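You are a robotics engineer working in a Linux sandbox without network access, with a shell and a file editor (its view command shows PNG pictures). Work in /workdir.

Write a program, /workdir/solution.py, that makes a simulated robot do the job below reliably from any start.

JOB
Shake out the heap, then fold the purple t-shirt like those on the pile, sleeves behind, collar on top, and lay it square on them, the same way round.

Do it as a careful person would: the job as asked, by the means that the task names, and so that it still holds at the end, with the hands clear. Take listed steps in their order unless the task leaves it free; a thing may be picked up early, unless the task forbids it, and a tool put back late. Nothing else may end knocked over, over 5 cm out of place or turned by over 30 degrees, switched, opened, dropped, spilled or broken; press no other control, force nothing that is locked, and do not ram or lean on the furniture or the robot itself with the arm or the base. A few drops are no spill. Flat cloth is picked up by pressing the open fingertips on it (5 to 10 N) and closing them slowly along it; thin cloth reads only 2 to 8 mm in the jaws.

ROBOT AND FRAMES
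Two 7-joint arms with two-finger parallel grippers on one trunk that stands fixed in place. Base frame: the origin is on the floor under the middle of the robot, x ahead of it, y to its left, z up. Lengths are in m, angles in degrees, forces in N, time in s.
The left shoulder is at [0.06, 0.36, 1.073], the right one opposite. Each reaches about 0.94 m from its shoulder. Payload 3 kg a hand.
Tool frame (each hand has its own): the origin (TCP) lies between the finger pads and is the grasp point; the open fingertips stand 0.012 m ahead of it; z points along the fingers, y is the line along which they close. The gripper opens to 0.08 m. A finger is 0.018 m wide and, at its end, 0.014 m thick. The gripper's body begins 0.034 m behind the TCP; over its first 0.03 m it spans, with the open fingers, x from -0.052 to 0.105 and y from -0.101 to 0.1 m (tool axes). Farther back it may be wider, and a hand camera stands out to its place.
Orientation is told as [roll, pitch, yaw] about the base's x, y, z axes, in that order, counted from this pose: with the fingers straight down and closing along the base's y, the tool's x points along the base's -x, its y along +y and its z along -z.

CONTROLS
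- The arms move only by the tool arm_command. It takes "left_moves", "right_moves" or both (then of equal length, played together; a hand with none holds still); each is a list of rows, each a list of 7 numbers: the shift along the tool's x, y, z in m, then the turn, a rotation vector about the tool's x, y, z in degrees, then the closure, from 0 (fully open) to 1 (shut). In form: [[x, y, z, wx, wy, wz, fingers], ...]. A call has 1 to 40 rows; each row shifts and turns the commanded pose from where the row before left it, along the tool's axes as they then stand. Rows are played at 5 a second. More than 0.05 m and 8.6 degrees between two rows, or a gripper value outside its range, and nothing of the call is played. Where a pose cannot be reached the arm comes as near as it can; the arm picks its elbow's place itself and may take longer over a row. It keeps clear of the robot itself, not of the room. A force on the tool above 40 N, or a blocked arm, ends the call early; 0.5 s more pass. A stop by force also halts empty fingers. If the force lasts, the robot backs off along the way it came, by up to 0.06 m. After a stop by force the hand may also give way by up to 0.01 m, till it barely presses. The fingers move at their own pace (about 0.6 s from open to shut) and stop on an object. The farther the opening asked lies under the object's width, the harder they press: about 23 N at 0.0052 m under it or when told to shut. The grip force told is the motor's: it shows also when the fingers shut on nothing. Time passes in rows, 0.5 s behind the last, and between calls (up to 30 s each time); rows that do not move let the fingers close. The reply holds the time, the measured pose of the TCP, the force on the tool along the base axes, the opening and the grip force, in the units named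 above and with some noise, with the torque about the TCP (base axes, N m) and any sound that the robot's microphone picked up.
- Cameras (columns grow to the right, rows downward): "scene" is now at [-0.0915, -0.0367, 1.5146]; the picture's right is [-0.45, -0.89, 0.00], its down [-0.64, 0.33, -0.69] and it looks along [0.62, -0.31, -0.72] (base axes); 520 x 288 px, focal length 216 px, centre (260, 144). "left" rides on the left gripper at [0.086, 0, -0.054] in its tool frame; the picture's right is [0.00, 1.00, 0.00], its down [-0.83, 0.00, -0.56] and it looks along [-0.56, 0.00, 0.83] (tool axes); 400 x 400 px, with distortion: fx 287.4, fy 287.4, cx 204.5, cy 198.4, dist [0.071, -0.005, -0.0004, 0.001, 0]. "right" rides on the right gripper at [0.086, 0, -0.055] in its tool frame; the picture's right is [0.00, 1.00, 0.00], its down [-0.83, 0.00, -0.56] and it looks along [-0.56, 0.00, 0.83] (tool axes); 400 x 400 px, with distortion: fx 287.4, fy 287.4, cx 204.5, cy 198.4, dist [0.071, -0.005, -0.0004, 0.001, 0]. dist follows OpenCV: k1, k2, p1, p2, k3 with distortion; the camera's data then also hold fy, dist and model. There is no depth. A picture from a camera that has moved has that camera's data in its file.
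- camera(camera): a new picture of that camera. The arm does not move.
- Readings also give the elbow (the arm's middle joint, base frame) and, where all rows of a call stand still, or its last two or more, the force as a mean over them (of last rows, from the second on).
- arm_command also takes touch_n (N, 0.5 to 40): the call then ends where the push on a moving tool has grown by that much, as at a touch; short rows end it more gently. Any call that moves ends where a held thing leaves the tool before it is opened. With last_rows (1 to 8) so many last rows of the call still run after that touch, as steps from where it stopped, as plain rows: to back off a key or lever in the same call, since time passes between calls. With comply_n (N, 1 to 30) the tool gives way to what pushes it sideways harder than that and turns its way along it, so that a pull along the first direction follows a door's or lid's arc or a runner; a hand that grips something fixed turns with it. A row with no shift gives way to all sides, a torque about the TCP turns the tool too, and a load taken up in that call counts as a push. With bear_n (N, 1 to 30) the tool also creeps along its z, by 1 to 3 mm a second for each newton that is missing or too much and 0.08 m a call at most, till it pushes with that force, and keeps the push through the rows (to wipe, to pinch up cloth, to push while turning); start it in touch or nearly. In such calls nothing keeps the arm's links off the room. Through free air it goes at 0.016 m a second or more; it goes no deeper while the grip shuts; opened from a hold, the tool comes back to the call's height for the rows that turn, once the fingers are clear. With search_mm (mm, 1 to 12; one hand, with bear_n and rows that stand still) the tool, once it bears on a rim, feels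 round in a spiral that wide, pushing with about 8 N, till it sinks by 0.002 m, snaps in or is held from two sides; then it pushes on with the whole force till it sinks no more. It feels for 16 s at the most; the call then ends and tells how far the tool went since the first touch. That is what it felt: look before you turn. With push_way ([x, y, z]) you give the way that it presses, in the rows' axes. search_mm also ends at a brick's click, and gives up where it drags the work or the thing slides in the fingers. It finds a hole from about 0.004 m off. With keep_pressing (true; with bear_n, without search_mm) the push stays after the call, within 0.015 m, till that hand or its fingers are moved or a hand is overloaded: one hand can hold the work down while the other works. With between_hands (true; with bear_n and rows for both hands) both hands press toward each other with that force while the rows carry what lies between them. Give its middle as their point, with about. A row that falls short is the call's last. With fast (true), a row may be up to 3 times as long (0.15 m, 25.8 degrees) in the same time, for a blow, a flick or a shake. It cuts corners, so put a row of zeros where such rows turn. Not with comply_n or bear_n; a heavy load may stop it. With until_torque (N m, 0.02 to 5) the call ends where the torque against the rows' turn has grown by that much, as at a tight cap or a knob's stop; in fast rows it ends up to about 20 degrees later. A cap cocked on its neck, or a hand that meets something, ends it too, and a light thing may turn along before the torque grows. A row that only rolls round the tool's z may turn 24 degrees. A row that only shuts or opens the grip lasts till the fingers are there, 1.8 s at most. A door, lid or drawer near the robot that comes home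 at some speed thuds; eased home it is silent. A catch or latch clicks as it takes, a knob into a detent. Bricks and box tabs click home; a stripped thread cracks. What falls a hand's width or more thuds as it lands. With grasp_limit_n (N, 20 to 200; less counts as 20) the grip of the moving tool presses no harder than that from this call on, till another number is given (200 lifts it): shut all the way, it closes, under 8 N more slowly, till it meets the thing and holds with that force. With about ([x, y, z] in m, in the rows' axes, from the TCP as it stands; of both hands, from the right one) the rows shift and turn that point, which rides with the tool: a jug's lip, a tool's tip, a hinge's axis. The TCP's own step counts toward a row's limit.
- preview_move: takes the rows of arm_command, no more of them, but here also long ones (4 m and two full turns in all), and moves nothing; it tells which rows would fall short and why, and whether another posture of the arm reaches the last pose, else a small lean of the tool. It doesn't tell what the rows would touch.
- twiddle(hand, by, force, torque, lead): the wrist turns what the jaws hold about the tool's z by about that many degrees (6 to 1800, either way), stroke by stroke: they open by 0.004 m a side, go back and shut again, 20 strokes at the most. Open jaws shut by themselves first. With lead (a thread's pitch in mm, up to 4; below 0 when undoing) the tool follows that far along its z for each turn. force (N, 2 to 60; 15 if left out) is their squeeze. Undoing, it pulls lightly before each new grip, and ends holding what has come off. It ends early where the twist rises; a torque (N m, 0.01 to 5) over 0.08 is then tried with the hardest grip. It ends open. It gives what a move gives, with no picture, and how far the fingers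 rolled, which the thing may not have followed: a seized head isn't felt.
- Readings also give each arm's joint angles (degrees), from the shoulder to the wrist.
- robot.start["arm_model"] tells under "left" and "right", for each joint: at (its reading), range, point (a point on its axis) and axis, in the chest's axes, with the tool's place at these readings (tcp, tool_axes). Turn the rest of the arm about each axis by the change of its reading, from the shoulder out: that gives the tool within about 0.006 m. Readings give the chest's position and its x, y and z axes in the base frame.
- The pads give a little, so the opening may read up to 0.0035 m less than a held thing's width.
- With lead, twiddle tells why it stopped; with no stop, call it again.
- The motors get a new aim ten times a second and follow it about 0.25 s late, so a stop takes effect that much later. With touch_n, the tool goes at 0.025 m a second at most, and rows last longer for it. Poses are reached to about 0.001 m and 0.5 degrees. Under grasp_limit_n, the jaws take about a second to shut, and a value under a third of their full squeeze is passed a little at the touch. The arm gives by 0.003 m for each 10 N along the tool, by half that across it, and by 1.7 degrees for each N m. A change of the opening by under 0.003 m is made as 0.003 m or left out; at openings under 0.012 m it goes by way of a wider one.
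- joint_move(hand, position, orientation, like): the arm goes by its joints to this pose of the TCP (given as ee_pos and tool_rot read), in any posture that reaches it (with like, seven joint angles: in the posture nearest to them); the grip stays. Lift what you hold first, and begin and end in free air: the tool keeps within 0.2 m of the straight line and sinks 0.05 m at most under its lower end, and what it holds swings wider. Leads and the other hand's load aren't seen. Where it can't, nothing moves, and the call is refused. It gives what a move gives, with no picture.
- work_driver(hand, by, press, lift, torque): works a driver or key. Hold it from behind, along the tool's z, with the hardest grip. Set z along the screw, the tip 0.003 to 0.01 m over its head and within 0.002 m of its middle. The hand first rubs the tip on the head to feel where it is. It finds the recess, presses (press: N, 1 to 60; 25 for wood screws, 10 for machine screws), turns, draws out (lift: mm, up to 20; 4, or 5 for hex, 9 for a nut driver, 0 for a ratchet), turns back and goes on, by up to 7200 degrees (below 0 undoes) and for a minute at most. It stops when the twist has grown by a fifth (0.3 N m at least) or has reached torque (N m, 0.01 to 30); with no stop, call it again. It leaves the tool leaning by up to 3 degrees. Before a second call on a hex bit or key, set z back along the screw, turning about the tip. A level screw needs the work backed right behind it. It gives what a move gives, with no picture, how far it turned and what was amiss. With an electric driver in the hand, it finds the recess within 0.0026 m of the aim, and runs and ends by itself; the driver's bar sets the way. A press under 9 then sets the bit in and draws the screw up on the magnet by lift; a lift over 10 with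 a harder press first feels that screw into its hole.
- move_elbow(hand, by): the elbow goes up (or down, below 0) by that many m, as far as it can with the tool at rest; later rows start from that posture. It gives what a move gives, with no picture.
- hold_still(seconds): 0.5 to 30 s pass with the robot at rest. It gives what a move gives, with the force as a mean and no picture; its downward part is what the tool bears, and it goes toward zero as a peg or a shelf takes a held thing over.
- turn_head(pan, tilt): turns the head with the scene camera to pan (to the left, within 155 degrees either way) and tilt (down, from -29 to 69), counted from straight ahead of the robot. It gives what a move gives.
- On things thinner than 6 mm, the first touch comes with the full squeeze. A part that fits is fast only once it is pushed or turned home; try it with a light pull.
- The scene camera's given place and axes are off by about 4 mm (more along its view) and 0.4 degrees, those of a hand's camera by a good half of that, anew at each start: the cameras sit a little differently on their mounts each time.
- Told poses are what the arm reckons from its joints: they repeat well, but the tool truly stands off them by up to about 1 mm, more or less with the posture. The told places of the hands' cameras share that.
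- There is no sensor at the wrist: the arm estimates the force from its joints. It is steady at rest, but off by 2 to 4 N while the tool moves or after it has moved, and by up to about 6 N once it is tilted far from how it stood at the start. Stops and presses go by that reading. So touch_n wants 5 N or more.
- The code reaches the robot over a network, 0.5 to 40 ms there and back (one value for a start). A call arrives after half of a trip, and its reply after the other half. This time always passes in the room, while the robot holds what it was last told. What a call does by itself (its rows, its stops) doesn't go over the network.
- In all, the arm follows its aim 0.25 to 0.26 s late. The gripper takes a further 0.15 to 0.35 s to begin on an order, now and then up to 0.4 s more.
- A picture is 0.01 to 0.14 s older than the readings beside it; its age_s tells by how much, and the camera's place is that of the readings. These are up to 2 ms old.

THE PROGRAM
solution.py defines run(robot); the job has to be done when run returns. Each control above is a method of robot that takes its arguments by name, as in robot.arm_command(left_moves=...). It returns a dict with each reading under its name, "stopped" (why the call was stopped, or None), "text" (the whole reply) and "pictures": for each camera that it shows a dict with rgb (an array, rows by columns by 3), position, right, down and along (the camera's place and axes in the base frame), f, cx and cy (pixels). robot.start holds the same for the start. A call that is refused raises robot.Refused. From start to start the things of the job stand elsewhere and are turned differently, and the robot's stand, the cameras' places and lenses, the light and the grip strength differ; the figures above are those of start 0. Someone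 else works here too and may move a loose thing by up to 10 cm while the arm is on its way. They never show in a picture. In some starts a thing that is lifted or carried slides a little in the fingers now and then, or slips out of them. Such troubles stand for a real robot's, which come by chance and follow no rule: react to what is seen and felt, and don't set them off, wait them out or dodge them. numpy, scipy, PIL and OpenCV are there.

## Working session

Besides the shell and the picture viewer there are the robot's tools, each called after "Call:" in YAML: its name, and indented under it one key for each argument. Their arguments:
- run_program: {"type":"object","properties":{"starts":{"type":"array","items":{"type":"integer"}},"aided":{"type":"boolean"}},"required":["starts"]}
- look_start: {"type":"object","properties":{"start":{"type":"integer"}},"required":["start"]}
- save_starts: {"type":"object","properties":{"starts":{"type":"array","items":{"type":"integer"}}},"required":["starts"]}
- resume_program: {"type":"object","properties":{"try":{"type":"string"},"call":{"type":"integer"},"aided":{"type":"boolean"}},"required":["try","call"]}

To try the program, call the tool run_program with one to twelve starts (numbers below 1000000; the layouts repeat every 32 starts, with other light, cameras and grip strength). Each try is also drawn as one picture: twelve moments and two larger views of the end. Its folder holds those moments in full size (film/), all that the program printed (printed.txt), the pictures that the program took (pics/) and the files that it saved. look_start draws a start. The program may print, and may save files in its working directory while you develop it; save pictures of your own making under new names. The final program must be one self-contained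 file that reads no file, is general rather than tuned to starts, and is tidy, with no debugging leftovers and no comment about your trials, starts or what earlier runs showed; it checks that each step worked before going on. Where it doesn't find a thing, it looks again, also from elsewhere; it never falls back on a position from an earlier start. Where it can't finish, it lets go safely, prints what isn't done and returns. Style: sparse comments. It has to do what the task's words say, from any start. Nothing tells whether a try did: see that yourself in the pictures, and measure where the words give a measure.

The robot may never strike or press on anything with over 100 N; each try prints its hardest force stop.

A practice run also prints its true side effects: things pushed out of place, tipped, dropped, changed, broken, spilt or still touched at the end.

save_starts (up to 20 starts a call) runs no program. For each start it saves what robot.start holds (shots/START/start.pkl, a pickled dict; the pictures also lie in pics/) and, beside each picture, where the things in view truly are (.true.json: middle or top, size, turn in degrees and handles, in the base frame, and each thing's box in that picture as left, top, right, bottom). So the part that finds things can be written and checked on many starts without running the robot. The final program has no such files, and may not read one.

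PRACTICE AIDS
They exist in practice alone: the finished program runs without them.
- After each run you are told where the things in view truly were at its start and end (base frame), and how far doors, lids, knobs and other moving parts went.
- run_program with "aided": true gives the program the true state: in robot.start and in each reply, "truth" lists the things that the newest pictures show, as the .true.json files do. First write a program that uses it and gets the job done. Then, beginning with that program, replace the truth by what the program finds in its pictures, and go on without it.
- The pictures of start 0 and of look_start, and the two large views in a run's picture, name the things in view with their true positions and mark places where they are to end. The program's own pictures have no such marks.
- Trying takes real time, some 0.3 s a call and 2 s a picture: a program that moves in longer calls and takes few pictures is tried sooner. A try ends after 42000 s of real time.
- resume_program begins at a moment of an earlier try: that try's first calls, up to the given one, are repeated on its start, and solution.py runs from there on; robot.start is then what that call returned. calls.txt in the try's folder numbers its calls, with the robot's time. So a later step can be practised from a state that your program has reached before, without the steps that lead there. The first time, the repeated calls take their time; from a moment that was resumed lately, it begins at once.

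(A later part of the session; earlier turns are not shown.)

```bash
cd /workdir && sed -n 1,420p dev/job.py
```

```text
class Bench(Arms):
    """The arms at the table: looking at it, and taking hold of cloth."""

    def __init__(self, robot):
        super().__init__(robot)
        self.top = self.table = self.hem_line = self.pile = self.home = self.sheet = None
        self.fetched = self.topped = self.stacked = False
        self.ledge = dict.fromkeys((0, 90, 180, 270), 0.0)

    def spot(self, depth, across, height):
        return at(self.table.place([depth, across]), self.top + height)

    def lack(self, p, R):
        """How much room the hand's body lacks to the table, the pile and the bedpost beside the table's corner."""
        points = p + PALM @ R.T
        (depth, across), height = self.table.local(points).T, points[:, 2] - self.top
        post = np.linalg.norm([depth - 0.047, across + 0.06, np.maximum(height - 0.046, 0)], axis=0) - 0.032
        height -= self.over_pile(points, 0.02) * (0.034 + 0.015 * self.topped)
        return max(0.007 - post.min(), 0.012 - np.maximum(height, -depth).min(), 0)

    def over_pile(self, points, margin):
        return (abs(self.pile.local(points)) < PILE / 2 + margin).all(-1)

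    def pose(self, hand, p, heading, tilt=0.0):
        R = lean(hand, p, aim(heading, tilt))
        p = at(p, max(p[2], self.top + 0.018 + 0.036 * abs(R[2, 1])))
        while self.lack(p, R) > 0:
            p = p + UP * 0.003
        return p, R

    def rest(self, hand):
        return self.spot(0.02, 0.3 - 0.38 * SIDE[hand], 0.3), aim(-50 * SIDE[hand]), 0.0

    def pair(self, depth, across, height, span, tilt=25):
        return {h: self.pose(h, self.spot(depth, across - SIDE[h] * span / 2, height), self.table.heading - 60 * SIDE[h], tilt)
                for h in HANDS}

    def view(self, *hands, height=0.004):
        """The table as these hands' cameras show it, each place taken from the nearest that sees it."""
        sheets = [from_above(self.look(h), self.top + height) for h in hands]
        sheet = self.sheet = sheets[0]
        places = sheet.place(np.moveaxis(np.indices(sheet.seen.shape), 0, -1))
        far = [np.linalg.norm(places - self.pos(h), axis=-1) + 9 * ~s.seen for h, s in zip(hands, sheets)]
        sheet.rgb = np.choose(np.argmin(far, 0)[..., None], [s.rgb for s in sheets])
        sheet.seen = (np.min(far, 0) < 9) & (self.table.local(places)[..., 0] < 0.57)
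        snap(sheet)  #D
        return sheet

    def unjam(self):
        """Brings an arm that has run into the end of a joint's range to rest."""
        for hand in HANDS:
            if abs(np.transpose(self.robot.start["arm_model"][hand]["range"]) - self.state[hand + "_joint angles"]).min() < 3:
                dbg("TROUBLE jam", hand)  #D
                with contextlib.suppress(Trouble):
                    if self.holds(OTHER[hand]):
                        self.release(hand)
                    self.path({hand: (self.pos(hand) + UP * 0.1,)})
                if self.pos(hand)[2] > self.top + 0.12:
                    self.repose(hand, *self.rest(hand)[:2])

    def overview(self, left=0.14, right=0.58, height=0.004, swing=0):
        apart = {h: (self.pos(h) + [0, 0.09 * SIDE[h], 0.06],) for h in HANDS if self.span() < 0.33}
        poses = {h: (self.spot(0.1, across, 0.45), aim(self.table.heading, -8), 0.0) for h, across in zip(HANDS, (left, right))}
        try:
            self.path(apart, poses)
        except Trouble:
            self.unjam()
            self.path(poses)
        self.unwind("left")
        self.unwind("right", swing)
        return self.view(*HANDS, height=height)

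    def search(self, hand, find, poses, name):
        for pose in poses:
            if np.linalg.norm(self.pos(hand) - pose[0]) > 0.01:
                self.move(**{hand: (*pose, 0.0)})
                self.unwind(hand)
            pic = self.look(hand)
            found = find(pic)
            if found:
                return found, pic
        raise Trouble(f"the {name} is not in view")

    def survey(self):
        """Finds the table's corner, its height by touch, and the pile."""
        lefts = [([x, y, 1.2], aim(0, -15)) for x, y in ((0.45, 0.04), (0.5, 0.14), (0.42, -0.04))]
        rights = [([x, y, z], aim(0, -15)) for x, y, z in ((0.58, -0.64, 1.2), (0.62, -0.8, 1.3), (0.62, -0.5, 1.3))]
        self.move(left=lefts[0], right=rights[0])
        self.table, pic = self.search("left", lambda pic: find_table(pic, 0.745), lefts, "table")
        self.move(left=(at(self.table.place([0.08, 0.1]), 0.79), aim(0)))
        self.path(dict(left=(self.pos("left") - UP * 0.06,), speed=0.012, ease=0), touch_n=5)
        self.top = self.pos("left")[2] - TIP - 0.0007 + 0.0003 * self.force("left")[2]
        self.move(left=(self.pos("left") + UP * 0.12,))
        self.table = find_table(pic, self.top) or self.table
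        self.hem_line = max(0.035, self.table.local([0.7, 0.12])[1])
        self.pile = self.home = self.search("right", lambda pic: find_pile(pic, self.top + 0.036, 0), rights, "pile")[0]
        self.note(self.robot.turn_head(pan=-12, tilt=28))
        dbg("survey", self.top, self.table, self.home)  #D

    def stance(self, hand, p, heading, freedom=30, tilt=0):
        """The rotation for a pinch at p: closing across heading as nearly as reach allows, both fingertips level."""
        def cost(option):
            flip, turn, slant = option
            R = aim(heading + flip + turn, slant)
            return (2000 * (max(stretch(hand, p, R) - REACH, 0) + self.lack(p, R)) + abs(turn) / 3 + abs(slant - tilt) / 4
                    + flip / 12 + 3 * max(abs(wrist_turn(hand, p, heading + flip + turn)) - 138, 0))

        flip, turn, slant = min(((f, t, s) for f in (0, 180) for t in range(-freedom, freedom + 1, 15)
                                 for s in range(-36, 19, 6)), key=cost)
        return aim(heading + flip + turn, slant)

    def pinch(self, goals, opening=0.055, thickness=0.004):
        """Presses the open fingertips down and closes them along the cloth; goals gives each hand its stance."""
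        closure = 1 - opening / 0.08
        turned = {h: self.stance(h, at(point, self.top + TIP + max(thickness - 0.01, 0)), *rest) for h, (point, *rest) in goals.items()}
        low = {h: at(goals[h][0], self.top + thickness + 0.009 * abs(R[2, 0])) - TIP * R[:, 2] for h, R in turned.items()}
        span = np.linalg.norm(low["left"] - low["right"]) if len(low) == 2 else 1
        mark([g[0] for g in goals.values()])  #D
        if span < 0.215:
            raise Trouble("the cloth is too narrow for both hands")
        self.path({h: (low[h] + [0, 0.09 * SIDE[h], 0.16], R, closure) for h, R in turned.items() if span < 0.33},
                  {h: (low[h] + UP * 0.066, R, closure) for h, R in turned.items()} | {"speed": 0.2 if span < 0.33 else 0.4},
                  {h: (low[h] + UP * 0.002,) for h in goals} | {"speed": 0.12})
        self.gather(goals, closure, thickness, 6)
        empty = [h for h in goals if not self.holds(h)]
        if empty:
            dbg("TROUBLE second pinch", empty)  #D
            middle = self.sheet.points(cloth(self.sheet)).mean(0)
            again = {h: low[h] + 0.012 * unit(at(middle - low[h], 0)) for h in empty}
            self.path({h: (low[h] + UP * 0.015,) for h in empty}, {h: (again[h] + UP * 0.02, None, closure) for h in empty},
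                      {"rows": 3}, {h: (again[h],) for h in empty} | {"speed": 0.05})
            self.gather(empty, closure, thickness + 0.012, 9)
        self.check(*goals)

    def gather(self, hands, closure, thickness, force):
        try:
            self.grip(hands, [*[closure] * round(1 + 250 * thickness), *np.arange(closure, 0.85, 0.09), 1, 1, 1], bear_n=force)
        except Trouble:
            self.path({h: (self.pos(h) + UP * 0.003,) for h in hands})
        if min(self.state[h + "_grip_force"] for h in hands) < 5:
            self.path({h: (self.pos(h) + UP * 0.008,) for h in hands} | {"rows": 4, "ease": 0})

    def holds(self, hand):
        return 0.001 <= self.width(hand) < 0.03 and self.closure[hand] == 1

    def check(self, *hands):
        for hand in hands:
            if not self.holds(hand):
                raise Trouble(f"the {hand} hand holds nothing")

    def release(self, *hands, rise=0.08):
        self.path({h: (self.pos(h) + UP * 0.002, None, 0.5) for h in hands},
                  {h: (self.pos(h) + UP * 0.01,) for h in hands} | {"rows": 3, "ease": 0},
                  {h: (self.pos(h) + UP * (rise if self.pos(h)[2] < self.top + 0.3 else 0.01),) for h in hands} | {"speed": 0.2})

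    def hoist(self, hand, depth, across):
        """The legs that lift the shirt clear of the table with one hand."""
        top = self.spot(depth, across, 0.85)
        return [{h: (at(self.pos(h), max(self.pos(h)[2], self.top + 0.13)),) for h in HANDS} | {"ease": 0.2},
                {hand: self.pose(hand, top, azimuth(hand, top), 40), OTHER[hand]: self.rest(OTHER[hand])}]

    def set_down(self, hand):
        low = self.spot(0.22, 0.3, 0.13)
        self.path(*self.hoist(hand, 0.17, 0.24), {hand: self.pose(hand, low, azimuth(hand, low), 10), "speed": 0.25})
        self.release(hand)


class PileWork(Bench):
    """The pile lies out of the left hand's reach, so it is slid to where it is needed and back."""

    def above(self, place):
        """Poses from which the right hand's camera looks down on a place, the nearest first."""
        heading, distance = azimuth("right", place), np.linalg.norm(place - SHOULDER["right"][:2])
        for height in (0.38, 0.5, 0.62):
            back = max(0.15 * height, distance - 0.85 + 0.45 * height)
            yield at(place - back * way(heading), self.top + height), aim(heading, bearing([height, back + 0.07]) - 34)

    def see_pile(self, near):
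        level = self.top + 0.036 + 0.012 * self.topped
        dbg("expect", near)  #D
        places = near.origin, self.pile.origin, self.table.place([0.22, 0.4]), self.home.origin
        poses = [pose for place in places for pose in self.above(place)]
        self.pile = self.search("right", lambda pic: find_pile(pic, level, near.heading, self.topped), poses, "pile")[0]

    def push(self, side, length, bend):
        """Pushes the pile along an arc with the open fingers and sees where it went."""
        course = [pushed(self.pile.origin, self.pile.heading, side, run, bend)
                  for run in np.linspace(0, length, int(length * (1 + abs(bend) / 500) / 0.022) + 2)]
        flip = any(abs(wrist_turn("right", push_point(*pose, side, bend, 0), pose[1] + side)) > 148 for pose in course)
        tilt = 14 if self.topped else 7 if flip or side == 0 else 0
        low, rise = 0.0045, 0.001

        def leg(pose, gap, height, **pace):
            tips = at(push_point(*pose, side, bend, gap + self.ledge[side]), self.top + height)
            R = lean("right", tips + UP * TIP, aim(pose[1] + side + 180 * flip, -tilt if flip else tilt), REACH + 0.008)
            return {"right": (tips - TIP * R[:, 2] + UP * 0.054 * abs(R[2, 1]), R, 0.0)} | pace

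        # The pads rise as they push, so that their friction does not jam the pile on the table.
        legs = [leg(course[0], 0.035, 0.11), leg(course[0], 0.035, 0.048, speed=0.15), leg(course[0], 0.035, low, speed=0.045, ease=0)]
        for i in range(0, len(course) - 1, 6):
            stroke = course[i:i + 7]
            legs += [leg(pose, 0, low + rise * j, speed=0.07, ease=0) for j, pose in enumerate(stroke)]
            legs += [leg(stroke[-1], 0.015, low + rise * len(stroke)), leg(stroke[-1], 0.015, low, rows=2)]
        try:
            self.path(*legs[:-1], leg(course[-1], 0.03, 0.02), leg(course[-1], 0.035, 0.13))
        except Trouble:
            back = self.pos("right") - at(0.015 * way(course[len(course) // 2][1] + side), 0)
            self.path({"right": (back,)}, {"right": (back + UP * 0.12,)})
            return self.see_pile(Frame(*course[len(course) // 2]))
        middle, heading = course[-1]
        self.see_pile(Frame(middle, heading))
        if abs(self.pile.heading - heading) < 4:
            self.ledge[side] += np.clip((self.pile.origin - middle) @ way(heading + side), -0.008, 0.03)

    def drag(self, goal):
        """Draws the pile's middle toward goal with the fingertips pressed on its top."""
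        step = at(goal - self.pile.origin, 0)
        p = at(self.pile.origin + 0.05 * way(self.table.heading + 90), self.top + 0.04 + TIP)
        R = self.stance("right", p, azimuth("right", p))
        self.path({"right": (p + UP * 0.06, R, 0.0)}, {"right": (p + UP * 0.01,), "speed": 0.1})
        self.path({"right": (p - UP * 0.01,), "speed": 0.012, "ease": 0}, touch_n=5)
        with contextlib.suppress(Trouble):
            self.path({"rows": 3}, {"right": (self.pos("right") + step,), "speed": 0.06}, bear_n=14)
        self.move(right=(self.pos("right") + UP * 0.06,))
        self.see_pile(Frame(goal, self.pile.heading))

    def slide_pile(self, goal, near, fence=0.0):
        """Pushes the pile to goal; a long last push ends short, to be finished after a look."""
        for _ in range(9):
            miss = pile_miss(self.pile.origin, self.pile.heading, goal)
            plan = plan_pushes(self.pile, goal, self.table, fence) if miss > near else []
            dbg("plan", miss, plan)  #D
            if not plan:
                break
            side, length, bend = plan[0]
            self.push(side, length - 0.03 * (len(plan) == 1 and length > 0.08), bend)
        return pile_miss(self.pile.origin, self.pile.heading, goal)

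    def park_pile(self):
        """Makes room for the length of the shirt."""
        for _ in range(3):
            corners = self.pile.place(PILE / 2 * [[1, -1], [-1, -1]])
            lack = self.hem_line + 0.755 - self.table.local(corners)[:, 1].min()
            if lack < 0.02:
                return
            turn = np.clip(min(self.table.heading, 0) - self.pile.heading, -100 * lack, 100 * lack)
            length = lack - 0.002 * abs(turn)
            self.push(270, length, turn / length)

    def fetch_pile(self, goal, fence):
        """Draws the pile near, turns it by pushing its near end, and pushes it the rest of the way."""
        left = self.pile
        self.see_pile(left)
        if np.linalg.norm(self.pile.origin - left.origin) > 0.035:
            self.home = Frame(self.home.origin + self.pile.origin - left.origin, self.home.heading)
        self.fetched = True
        for _ in range(9):
            turn = goal.heading - self.pile.heading
            staging = self.table.place([0.125, self.table.local(goal.origin)[1] + 0.05 + 0.003 * max(turn, 0)])
            if np.linalg.norm(self.pile.origin - staging) > 0.07:
                self.drag(staging)
            elif turn > 12:
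                self.push(0, turn / BEND[1], BEND[1])
            elif self.slide_pile(goal, 0.007, fence) < 0.015:
                return
            else:
                self.drag(staging)
        raise Trouble("the pile would not come within reach of both hands")

    def square_pile(self):
        """Pushes the yellow shirt back where it has slid off the one below."""
        for _ in range(4):
            sheet = self.view("right", height=0.018)
            below = teal(sheet.rgb) & sheet.seen
            below &= largest(ndimage.binary_dilation(below | pile_mask(sheet, False), iterations=2))
            out = overhang(self.pile.local(sheet.points(ndimage.binary_opening(below, iterations=2))), PILE).max(0, initial=0)
            dbg("square", out)  #D
            if out.max() < 0.025:
                return
            self.push((180, 90, 0, 270)[np.argmax(out)], out.max(), 0)

    def return_pile(self):
        """Pushes the pile home; from beyond its place it has to be drawn."""
        self.see_pile(self.pile)
        if not self.topped:
            self.square_pile()
        if self.home.local(self.pile.origin).max() > 0.03 and not self.topped:
            self.drag(self.home.place([-0.01, -0.01]))
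        if self.slide_pile(self.home, 0.014) > 0.035:
            raise Trouble("the pile is not back in its place")
        self.fetched = False


class Opening(PileWork):
    """From the heap to a hold by one hem corner and the shoulder above it."""

    def pick_up(self, hand):
        """Takes the heap by its top, or a shirt that lies flatter by a corner."""
        sheet = self.overview()
        mask = ndimage.binary_fill_holes(cloth(sheet))
        middle = sheet.place(np.unravel_index(np.argmax(ndimage.distance_transform_edt(mask)), mask.shape))[:2]
        aside = {OTHER[hand]: self.rest(OTHER[hand])}
        if mask.sum() * CELL ** 2 < 0.08 and not self.over_pile(middle, 0.07):
            self.path(aside | {hand: self.pose(hand, at(middle, self.top + 0.16), 0) + (0.0,)},
                      {hand: self.pose(hand, at(middle, self.top + 0.042), 0), "speed": 0.2})
            self.grip([hand], [0.4, 1, 1, 1, 1, 1])
            if self.holds(hand):
                return
            sheet = self.overview()

        def merit(p, inward, sharp):
            depth, across = self.table.local(p).T
            handy = (np.linalg.norm(p - SHOULDER[hand][:2], axis=1) < 0.78) & (depth > 0.02) & (across > 0.1)
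            return np.linalg.norm(p - middle, axis=1) + 0.04 * sharp + 2 * handy - self.over_pile(p, 0.06)

        tip, inward = best_corner(sheet, merit)
        raised = self.over_pile(tip, 0.06)
        self.path(aside)
        self.pinch({hand: (tip + (0.07 if raised else 0.03) * inward, bearing(inward))}, 0.07, 0.06 if raised else 0.008)

    def shake(self):
        """Lifts the shirt in the right hand, shakes it and tells how far it hangs down."""
        legs = self.hoist("right", 0.15, 0.27)
        top = legs[-1]["right"][0]
        self.path(*legs, *[dict(right=(top - UP * dip,), speed=0.6, ease=0) for dip in (0.11, 0, 0.11, 0)], dict(rows=2))
        self.check("right")
        sheet = upright(self.look("scene"), top + [0, 0.1, 0], top - [0, 0.1, 0])
        dbg("length", min(top[2] - sheet.points(cloth(sheet))[:, 2].min(), 0.83))  #D
        return min(top[2] - sheet.points(cloth(sheet))[:, 2].min(), 0.83)

    def take_tail(self, hand, length):
        """Trails the lowest end of the hanging shirt on the table and pinches that."""
        toward = self.table.heading - 90
        start = self.table.place([0.15, 0.11 if hand == "left" else 0.16])
        end = start + min(length, 0.4) * way(toward)
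        watch = {hand: (at(start + 0.05 * way(toward), self.top + 0.27), aim(toward if hand == "left" else 0, -8), 0.0)}
        trail = dict(right=self.pose("right", at(end, self.top + max(length - 0.19, 0.15)), azimuth("right", end), 20), speed=0.25)
        self.path(dict(right=self.pose("right", at(start, self.top + length + 0.05), azimuth("right", start), 30), speed=0.3),
                  watch | trail)
        if hand == "right":
            self.path(dict(right=(at(end, self.top + 0.2), aim(0))), dict(right=(at(end, self.top + 0.21), None, 0.0), rows=4), watch)
        self.unwind(hand, slack=60)
        tip, inward = best_corner(self.view(hand), lambda p, inward, sharp: 0.04 * sharp - p @ way(toward))
        self.pinch({hand: (tip + 0.02 * inward, toward + np.clip(wrap(bearing(inward) - toward), -45, 45), 45)})

    def spread(self, span, widest):
        """Holds the shirt up, shakes it and draws it taut."""
        low = min(self.pos(h)[2] for h in HANDS)
        jolts = [self.pair(0.1, 0.32, height, span) | {"speed": 0.6, "ease": 0} for height in (0.64, 0.74)]
        self.path({h: (self.pos(h) + UP * 0.12,) for h in HANDS if self.pos(h)[2] < low + 0.05} | {"speed": 0.22, "ease": 0.4},
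                  self.pair(0.1, 0.32, 0.74, span), *jolts, {"rows": 2})
        self.raise_elbows()
        while True:
            self.check(*HANDS)
            mask = cloth(upright(self.look("scene"), self.pos("left"), self.pos("right")))
            sag = np.argmax(mask[:, 265:285].any(1)) * CELL
            pull = (self.force("left") - self.force("right"))[:2] @ self.table.axes[1] / 2
            dbg("spread", span, sag, pull)  #D
            if sag < 0.014 or pull > 3.0 or span > widest - 0.005:
                return Hang(mask, span)
            span = min(span + np.clip(0.7 * sag, 0.015, 0.04), widest)
            self.path(self.pair(0.1, 0.32, 0.74, span) | {"speed": 0.15, "rows": 3})

    def watch(self, hand, goal, alone=False):
        """Lets go with this hand, or with both if it is to work alone, and looks at a place with its camera."""
        self.release(*(HANDS if alone else [hand]), rise=0.04)
        heading = np.clip(azimuth(hand, goal), -35, 35)
        aside = {OTHER[hand]: self.rest(OTHER[hand])} if alone else {}
        self.path(aside | {hand: self.pose(hand, at(goal - 0.05 * way(heading), self.top + 0.3), heading, -12) + (0.0,)})
        self.unwind(hand, slack=60)
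        return self.view(hand)

    def take_corner(self, hang, hand, sideways, alone=False):
        """Trails the shirt onto the table and moves one hand over to a corner that hangs free."""
        span, (along, depth) = hang.span, hang.corner(sideways)
        expected = unit([1, -sideways]) @ self.table.axes
        across = np.clip(0.3 - 0.08 * SIDE[hand] - along, max(span / 2 - 0.08, 0.2), span / 2 + 0.1)
        self.path(self.pair(-0.03, max(across, 0.28), hang.corner()[1] + 0.1, span),
                  self.pair(-0.03, max(across, 0.28), max(depth - 0.03, 0.17), span) | {"speed": 0.25},
                  self.pair(0.33, across, max(depth - 0.2, 0.15), span, 10) | {"speed": 0.25})
        goal = self.table.place([max(0.06, 0.43 - depth), across + along])
        tip, inward = best_corner(self.watch(hand, goal, alone), lambda p, inward, sharp:
                                  0.1 * sharp + 0.06 * inward @ expected - np.linalg.norm(p - goal, axis=1) / 2 - 0.4 * p[:, 0])
        point = tip + 0.02 * inward
        point += self.table.axes[0] * max(0.015 - self.table.local(point)[0], 0)
        self.pinch({hand: (point, np.clip(bearing(inward), -45, 45), 45)})
        if alone:
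            return self.hang_by_tails()
        span = np.hypot(depth, along - SIDE[hand] * span / 2) - 0.025
        return self.spread(span - 0.01, min(span + 0.08, 0.8))

    def take_shoulder(self, hang):
        """Lays the shirt toward the robot, so that its far layer is on top, and takes the shoulder of that layer."""
        span, depth, across = hang.span, hang.corner()[1], hang.span / 2 - 0.04
        self.path(self.pair(0.33, across, depth + 0.05, span) | {"speed": 0.3},
                  self.pair(0.0, across, 0.17, span, 0) | {"speed": 0.22})
        sheet = self.watch("right", self.table.place([0.28, 0.42]))
        cuff = best_corner(sheet, lambda p, inward, sharp: self.table.local(p) @ [1, 0.15] + 0.02 * sharp)
        shoulder = best_corner(sheet, lambda p, inward, sharp:
                               0.1 * self.table.local(p)[:, 1] - abs(np.linalg.norm(p - cuff[0], axis=1) - 0.22))
        found = np.linalg.norm(shoulder[0] - cuff[0]) > 0.17 and shoulder[0][1] < cuff[0][1]
        tip, inward = shoulder if found else cuff
        self.pinch({"right": (tip + 0.02 * inward, 115, 15)}, opening=0.05)
        return self.spread(0.58, 0.67) if found else self.spread(0.5, 0.8)

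    def hang_by_tails(self):
        """Shakes the shirt and takes its lowest end until it hangs at full length; the left hand takes the last one."""
        length = self.shake()
        for _ in range(3):
            if length > 0.62:
                break
            self.take_tail("right", length)
            length = self.shake()
        self.take_tail("left", length)
        return self.spread(min(self.span() + 0.04, 0.75), 0.8)

    def open_out(self):
        if not self.holds("right"):
```

```bash
cd /workdir && sed -n 420,730p dev/job.py
```

```text
        if not self.holds("right"):
            self.park_pile()
            self.pick_up("right")
        hang, expected, seen = self.hang_by_tails(), None, []
        while (hold := hang.hold(expected)) != READY:
            dbg("hold", hold)  #D
            if self.state["time"] > PATIENCE + 300:
                raise Trouble("the shirt did not open out")
            seen, expected = [*seen, hold], None
            if hold not in (DIAGONAL, *NEXT_CORNER) or seen.count(hold) > 2:
                hang, seen = self.take_corner(hang, "right", FREE_CUFF.get(hold, 0.0), alone=True), []
            elif hold == DIAGONAL:
                hang = self.take_shoulder(hang)
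            else:
                hand, sideways, expected = NEXT_CORNER[hold]
                hang = self.take_corner(hang, hand, sideways)
        dbg("hold", hold)  #D


class Flattening(Opening):
    """From the hold by hem and shoulder to a strip as wide as the pile."""

    def lay_out(self, hem):
        """Draws the shirt over the table's front edge until it lies flat; the left hand holds it hem from its middle."""
        depth = next(d for d in np.arange(0.37, 0.2, -0.005)
                     if np.linalg.norm(self.table.place([d, self.hem_line]) - SHOULDER["left"][:2]) < 0.845)
        shirt = Frame(self.table.place([depth - FOLD, self.hem_line + 0.005]), self.table.heading + 5)
        held = {"left": (hem, 0.015), "right": (FOLD, 0.01 + np.sqrt(self.span() ** 2 - (hem - FOLD) ** 2))}

        def leg(back, height, farthest, **pace):
            return {h: self.pose(h, at(shirt.place([min(u - back, farthest), v]), self.top + height), shirt.heading - 75 * SIDE[h])
                    for h, (u, v) in held.items()} | pace

        self.path(leg(0, 0.58, -0.28, speed=0.3), leg(0, 0.24, -0.28, speed=0.3),
                  leg(0.07, 0.14, FOLD + 0.015, speed=0.2, ease=0.3), leg(0, 0.025, FOLD, speed=0.15))
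        self.check(*HANDS)
        self.release(*HANDS)
        return Frame(shirt.place([0.02, 0]), shirt.heading)

    def inspect(self, guess):
        """Looks at the laid shirt: its frame, its inner points in that, whether the print shows, and how far it is off flat."""
        sheet = self.overview()
        shirt, misses = fit_pattern(sheet, ndimage.binary_fill_holes(cloth(sheet)), guess, RIM[(RIM[:, 0] < 0.1) & (RIM[:, 0] > -0.28)])
        inner = shirt.local(inside(sheet, INSET))
        printed = (abs(shirt.local(sheet.points(sheet.seen & ~purple(sheet.rgb))) - [-0.02, 0.43]) < [0.1, 0.11]).all(1).sum()
        dbg("flat", guess, shirt, np.percentile(abs(misses), [50, 90, 100]), far_edge(inner), printed)  #D
        mark(shirt.place(RIM), 1)  #D
        return shirt, inner, printed > 60, np.percentile(abs(misses), 85)

    def turn_over(self, shirt, inner):
        """Lifts the shirt by the near fold line and lays it on its other face, which folds that side in."""
        line = inner[abs(inner @ [1, 0.02] + 0.113) < 0.002]
        if len(line) == 0 or np.ptp(line[:, 1]) < 0.5:
            raise Trouble("the shirt lies crumpled")
        hem, shoulder = line[np.argmin(line[:, 1])], line[np.argmax(line[:, 1])]
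        self.pinch({"left": (shirt.place(hem + [0, 0.003]), shirt.heading - 90, 0),
                    "right": (shirt.place(shoulder - [0, 0.004]), shirt.heading + 90, 0, -6)}, opening=0.045)
        if self.width("left") < 0.0026:
            # With only one layer held, the hem would fall open.
            self.release("left", rise=0.03)
            self.pinch({"left": (shirt.place(hem + [0, 0.018]), shirt.heading - 90, 0)})
        self.spread(self.span() - 0.005, 0.66)
        return self.lay_out(0.115)

    def fold_side(self, shirt, inner):
        """Draws the shirt nearer by its near side and folds that in, with its sleeve."""
        # The strip narrows toward the hem, so that the hem stays hidden under the chest.
        slope, offset = np.polyfit(STATIONS, far_edge(inner) - 0.236 - 0.05 * STATIONS, 1)
        crease = Frame(shirt.place([offset, 0]), shirt.heading + bearing([1, slope]))
        inner = inner[(self.table.local(shirt.place(inner)) > [0.03, 0.02]).all(1) & (inner[:, 0] > -0.31)]
        corners = {h: shirt.place(inner[np.argmin((inner - corner) @ unit(inward) + 0.3 * np.linalg.norm(inner - corner, axis=1))])
                   for h, corner, inward in (("left", HEM * [-1, 1], [1, 1]), ("right", CUFF * [-1, 1], [1, -0.2]))}
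        held = {h: crease.local(corners[h]) for h in HANDS}
        dbg("side", held, crease)  #D
        tilts = {"left": -24, "right": 0}
        self.pinch({h: (corners[h], crease.heading - 80 * SIDE[h], 0, tilts[h]) for h in HANDS}, opening=0.04)
        crease = Frame(self.table.place([0.04, self.hem_line + 0.04]), self.table.heading - 2)

        def leg(outward, upward, height, short=0.0, **pace):
            roll = Rot.from_rotvec([0, 15, 0], degrees=True).as_matrix()
            return {h: (at(crease.place([outward * u - short, v]), self.top + height + upward * abs(u)),
                        roll @ aim(crease.heading - 80 * SIDE[h], tilts[h])) for h, (u, v) in held.items()} | pace

        self.path({h: (self.pos(h) + UP * 0.02,) for h in HANDS} | {"speed": 0.1}, leg(1, 0, 0.035, -0.01, speed=0.12),
                  leg(0.6, 0.6, 0.02, speed=0.2, ease=0.2), leg(0, 0.88, 0.005, 0.01, speed=0.2, ease=0),
                  leg(-0.6, 0.5, 0.015, 0.025, speed=0.15, ease=0), leg(-1, 0, 0.03, 0.03, speed=0.12, ease=0.3))
        self.check(*HANDS)
        self.release(*HANDS)

    def make_strip(self):
        """Ends with the shirt face down, both sides and sleeves folded onto its back."""
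        self.open_out()
        shirt, inner, printed, error = self.inspect(self.lay_out(HEM[0] - 0.015))
        for _ in range(4):
            shirt, inner, printed, error = self.inspect(self.turn_over(shirt, inner))
            if not printed and error < 0.027 and abs(far_edge(inner) - 0.124 - 0.042 * STATIONS).max() < 0.022:
                return self.fold_side(shirt, inner)
            if error > 0.033:
                break
        raise Trouble("the shirt would not lie flat")


class Job(Flattening):
    """From the strip to a packet that is rolled over onto the pile."""

    def measure(self, sheet, expected, tolerance):
        """Checks the size of the folded shirt and gives the frame on its middle line."""
        box, size = fit_box(sheet.outline(cloth(sheet)), self.table.heading)
        dbg("box", box, size)  #D
        if (abs(size - expected) > tolerance).any():
            raise Trouble("a fold came out the wrong size")
        points = box.local(inside(sheet, 0))
        left, right = (points[abs(points[:, 1] - v) < 0.012].mean(0) for v in (0.04 - size[1] / 2, size[1] / 2 - 0.065))
        return Frame(box.place((left + right) / 2), box.heading + bearing((right - left)[::-1]))

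    def take_end(self, sheet, box, end, thickness, shift=0.0, opening=0.04, limit=1.0):
        """Pinches the near and the far corner of the left end (-1) or the right one (1); gives their frame and places in it."""
        inner = box.local(inside(sheet, 0.0135))
        outward = inner @ [[-1, 1], [end, end]]
        near, far = inner[outward.argmax(0), 0]
        barred = (inner[:, 1] > limit) | (inner[:, 0] < near - 0.004) | (inner[:, 0] > far + 0.004)
        corners = inner[(outward - barred[:, None]).argmax(0)] + shift
        corners[:, 0] += max(0.111 - np.ptp(corners[:, 0]) / 2, 0) * np.array([-1, 1])
        self.pinch({h: (box.place(corner), box.heading + 6 - 64 * SIDE[h], 0, 15 - 3 * SIDE[h])
                    for h, corner in zip(HANDS, corners)}, opening, thickness)
        dbg("corners", box, corners)  #D
        middle = [0, corners[:, 1].mean()]
        return Frame(box.place(middle), box.heading), corners - middle

    def lift(self):
        return {h: (self.pos(h) + UP * 0.03,) for h in HANDS} | {"speed": 0.1, "ease": 0.2}

    def abreast(self, frame, held, along, height, tilt=26, roll=0, **pace):
        """Both hands across the strip, the left one at its near edge; roll turns the fingers of both to the right."""
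        poses = {h: self.pose(h, at(frame.place(place + [0, along]), self.top + height), frame.heading + 5 - 65 * SIDE[h],
                              tilt + roll * SIDE[h]) for h, place in zip(HANDS, held)}
        return {h: (p - TIP * at(R[:, 2], 0), R) for h, (p, R) in poses.items()} | {"speed": 0.16, "ease": 0.2} | pace

    def glance(self, frame, back=0.1):
        """As the head's camera sees it: how far along frame the collar lies, and the two edges so far back from it."""
        sheet = from_above(self.look("scene"), self.top + 0.006)
        snap(sheet)  #D
        across, along = frame.local(sheet.points(cloth(sheet))).T
        collar = along[abs(across) < 0.11].max(initial=-1)
        band = across[abs(along - collar + back) < 0.03]
        return collar, np.percentile(band, [2, 98]) if len(band) else np.zeros(2)

    def fold_across(self):
        """Draws the strip to the left by its hem and lays the hem on the shoulders."""
        sheet = self.overview(0.14, self.hem_line + 0.55, 0.008, 35)
        strip = self.measure(sheet, STRIP, 0.04)
        before = self.glance(strip, 0.2)[1]
        hem, held = self.take_end(sheet, strip, -1, 0.006, [[-0.003, 0.008], [0.005, 0.004]], 0.045)
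        # The fingers have only the side flaps, so the hem is taut with the hands a little farther apart.
        apart = np.array([[-0.01, 0], [0.01, 0]])
        self.path(self.lift(), self.abreast(hem, held + apart, -0.015, 0.14), self.abreast(hem, held + apart, -0.1, 0.335, 32, ease=0.5))
        self.check(*HANDS)
        collar, edges = self.glance(hem)
        dbg("drawn", collar, before, edges)  #D
        collar, drift = np.clip(collar, 0.32, 0.44), 0.6 * np.mean(edges - before) * (np.ptp(edges - before) < 0.035)
        arc = ((0.39, 0.275, 0, 1), (0.26, 0.18, -0.5, 1), (0.13, 0.095, -1, 1), (0.02, 0.04, -1, 0.4))
        self.path(*[self.abreast(hem, held * [1, mirror] + wide * apart + [drift, 0], collar - back, height, 24)
                    for back, height, mirror, wide in arc])
        self.check(*HANDS)
        self.release(*HANDS)

    def double_back(self):
        """Begins to roll the packet over: draws it left by its fold and lays that on the collar."""
        sheet = self.overview(0.12, 0.5, 0.012, 35)
        # The fingers keep off the fold itself: held shut, it would land hooked back.
        fold, held = self.take_end(sheet, self.measure(sheet, [0.28, 0.33], 0.04), -1, 0.011, [0, 0.012])
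        along = max(fold.local([self.table.place([0.16, -0.06]), [0.73, 0.19]])[:, 1])
        self.path(self.lift(), self.abreast(fold, held, -0.04, 0.11, 21, -5), self.abreast(fold, held, along, 0.195, 24, -6, ease=0.5))
        self.check(*HANDS)
        self.glance(fold)  #D
        # The hands roll with the cloth and come down flatly, so that it lands without a pleat.
        self.path(*[self.abreast(fold, held * [1, mirror], along + run, height, 10, 12)
                    for run, height, mirror in ((0.06, 0.14, 0), (0.135, 0.09, -0.5), (0.187, 0.042, -1))])
        self.look("scene")  #D
        self.check(*HANDS)
        self.release(*HANDS)

    def see_doubled(self):
        """The doubled packet, the frame in the middle of its right edge, and where in that the print ends."""
        sheet = self.overview(0.1, 0.48, 0.025, 35)
        foot, pleated = find_print(sheet, self.table.heading)
        if pleated and not self.fetched and self.state["time"] < PATIENCE:
            raise Trouble("the packet has a pleat")
        middle = foot.local(self.measure(sheet, [0.28, 0.19], 0.05).origin)[0]
        end = foot.local(inside(sheet, 0))[:, 1].max()
        return sheet, Frame(foot.place([middle, end]), foot.heading), -end

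    def stack(self):
        """Brings the pile's collar up to the packet's and rolls the packet onto it."""
        edge = self.see_doubled()[1]
        for skew in range(11):
            berth = Frame(edge.place([-0.003, 0.008]), edge.heading - skew)
            if np.linalg.norm(berth.place([-0.125, 0.355]) - SHOULDER["left"][:2]) < 0.865:
                break
        goal = Frame(berth.place([0, COLLAR]), berth.heading + 90)
        dbg("berth", edge, skew, goal)  #D
        self.move(left=self.rest("left"))
        self.fetch_pile(goal, self.table.local(edge.origin)[1] - 0.012)
        sheet, edge, foot = self.see_doubled()
        start, held = self.take_end(sheet, edge, 1, 0.018, [[0.004, 0], [-0.013, 0]], 0.047, foot + 0.028)
        # The hands end where the cloth between them belongs once the packet lies in the middle of the pile.
        margin = np.percentile(edge.local(inside(sheet, 0))[:, 1], 95) - foot
        length = 0.334 - 0.3 * margin + edge.local(start.origin)[1] - foot
        berth = Frame(self.pile.place([COLLAR, 0.002]), self.pile.heading - 90)
        dbg("roll", foot, margin, length, held)  #D
        self.topped = True

        def leg(share, along, height, tilt, **pace):
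            frame = Frame(start.origin + share * (berth.origin - start.origin), start.heading + share * (berth.heading - start.heading))
            return self.abreast(frame, held, along, height, tilt, **pace)

        self.path(self.lift(), leg(0, 0.03, 0.11, 20), leg(0.6, 0.19, 0.145, 26), leg(1, 0.3, 0.115, 22),
                  leg(1, length, 0.075, 18, ease=0.6))
        self.check(*HANDS)
        self.release(*HANDS)
        self.stacked = True

    def judge(self):
        """Checks that the shirt lies square on the pile, front up."""
        self.path({h: (self.pos(h) + [0, 0.09 * SIDE[h], 0.06],) for h in HANDS}, {"left": self.rest("left")},
                  {"right": (*next(self.above(self.pile.origin)), 0.0)})
        self.unwind("right")
        pile = Frame(self.pile.place([0.003, 0.002]), self.pile.heading - 90)
        sheet = self.view("right", height=0.03)
        below = ndimage.binary_opening(pile_mask(sheet, True) & ~ndimage.binary_dilation(purple(sheet.rgb)))
        slid = overhang(pile.local(sheet.points(below)), PACKET).max(0, initial=0)
        dbg("slid", slid)  #D
        sheet = self.view("right", height=0.05)
        outline = pile.local(sheet.outline(cloth(sheet))) + slid[:2] - slid[2:]
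        foot, pleated = find_print(sheet, pile.heading)
        dbg("skew", foot.heading - pile.heading, pleated)  #D
        if pleated or not neat(outline) or abs(foot.heading - pile.heading) > 8:
            raise Trouble("the shirt does not lie neatly on the pile")

    def clear_table(self):
        """Leaves the shirt on the table or in the right hand alone, and a fetched pile back in its place."""
        self.stacked = False
        self.unjam()
        for hand in HANDS:
            if self.closure[hand] > 0.1 and not self.holds(hand):
                self.release(hand)
        if self.fetched:
            self.release("right")
            if not self.holds("left"):
                self.pick_up("left")
            self.path(*self.hoist("left", 0.15, -0.04))
            self.topped = False
            self.return_pile()
        if self.holds("left"):
            (self.release if self.holds("right") else self.set_down)("left")

    def fold(self):
        self.clear_table()
        self.make_strip()
        self.fold_across()
        self.double_back()
        self.stack()
        self.judge()

    def tidy(self):
        """Puts the pile back and ends with the hands empty and clear."""
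        if self.stacked:
            self.unjam()
        else:
            self.clear_table()
        if self.holds("right"):
            self.set_down("right")
        self.move(left=self.rest("left"))
        self.return_pile()
        self.move(right=(self.spot(0, 0.42, 0.35), aim(0), 0.0))

    def give_up(self):
        self.unjam()
        for hand in HANDS:
            (self.set_down if self.holds(hand) and not self.holds(OTHER[hand]) else self.release)(hand)

    def persist(self, step, tries, until=np.inf):
        """Begins a step anew after a trouble, and tells whether it was done."""
        for _ in range(tries):
            try:
                step()
                return True
            except (Trouble, self.robot.Refused) as trouble:
                print(f"{step.__name__}: {trouble}")
                dbg("TROUBLE", trouble)  #D
            if self.state["time"] > until:
                break
        return False


def run(robot):
    job = Job(robot)
    if not job.persist(job.survey, 2):
        print("Not done: the table or the pile was not found, so the shirt is not folded.")
        return
    if not job.persist(job.fold, 15, PATIENCE):
        print("Not done: the shirt does not lie neatly folded on the pile.")
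    if not job.persist(job.tidy, 3):
        print("Not done: the pile is not back in its place.")
        job.persist(job.give_up, 2)
```

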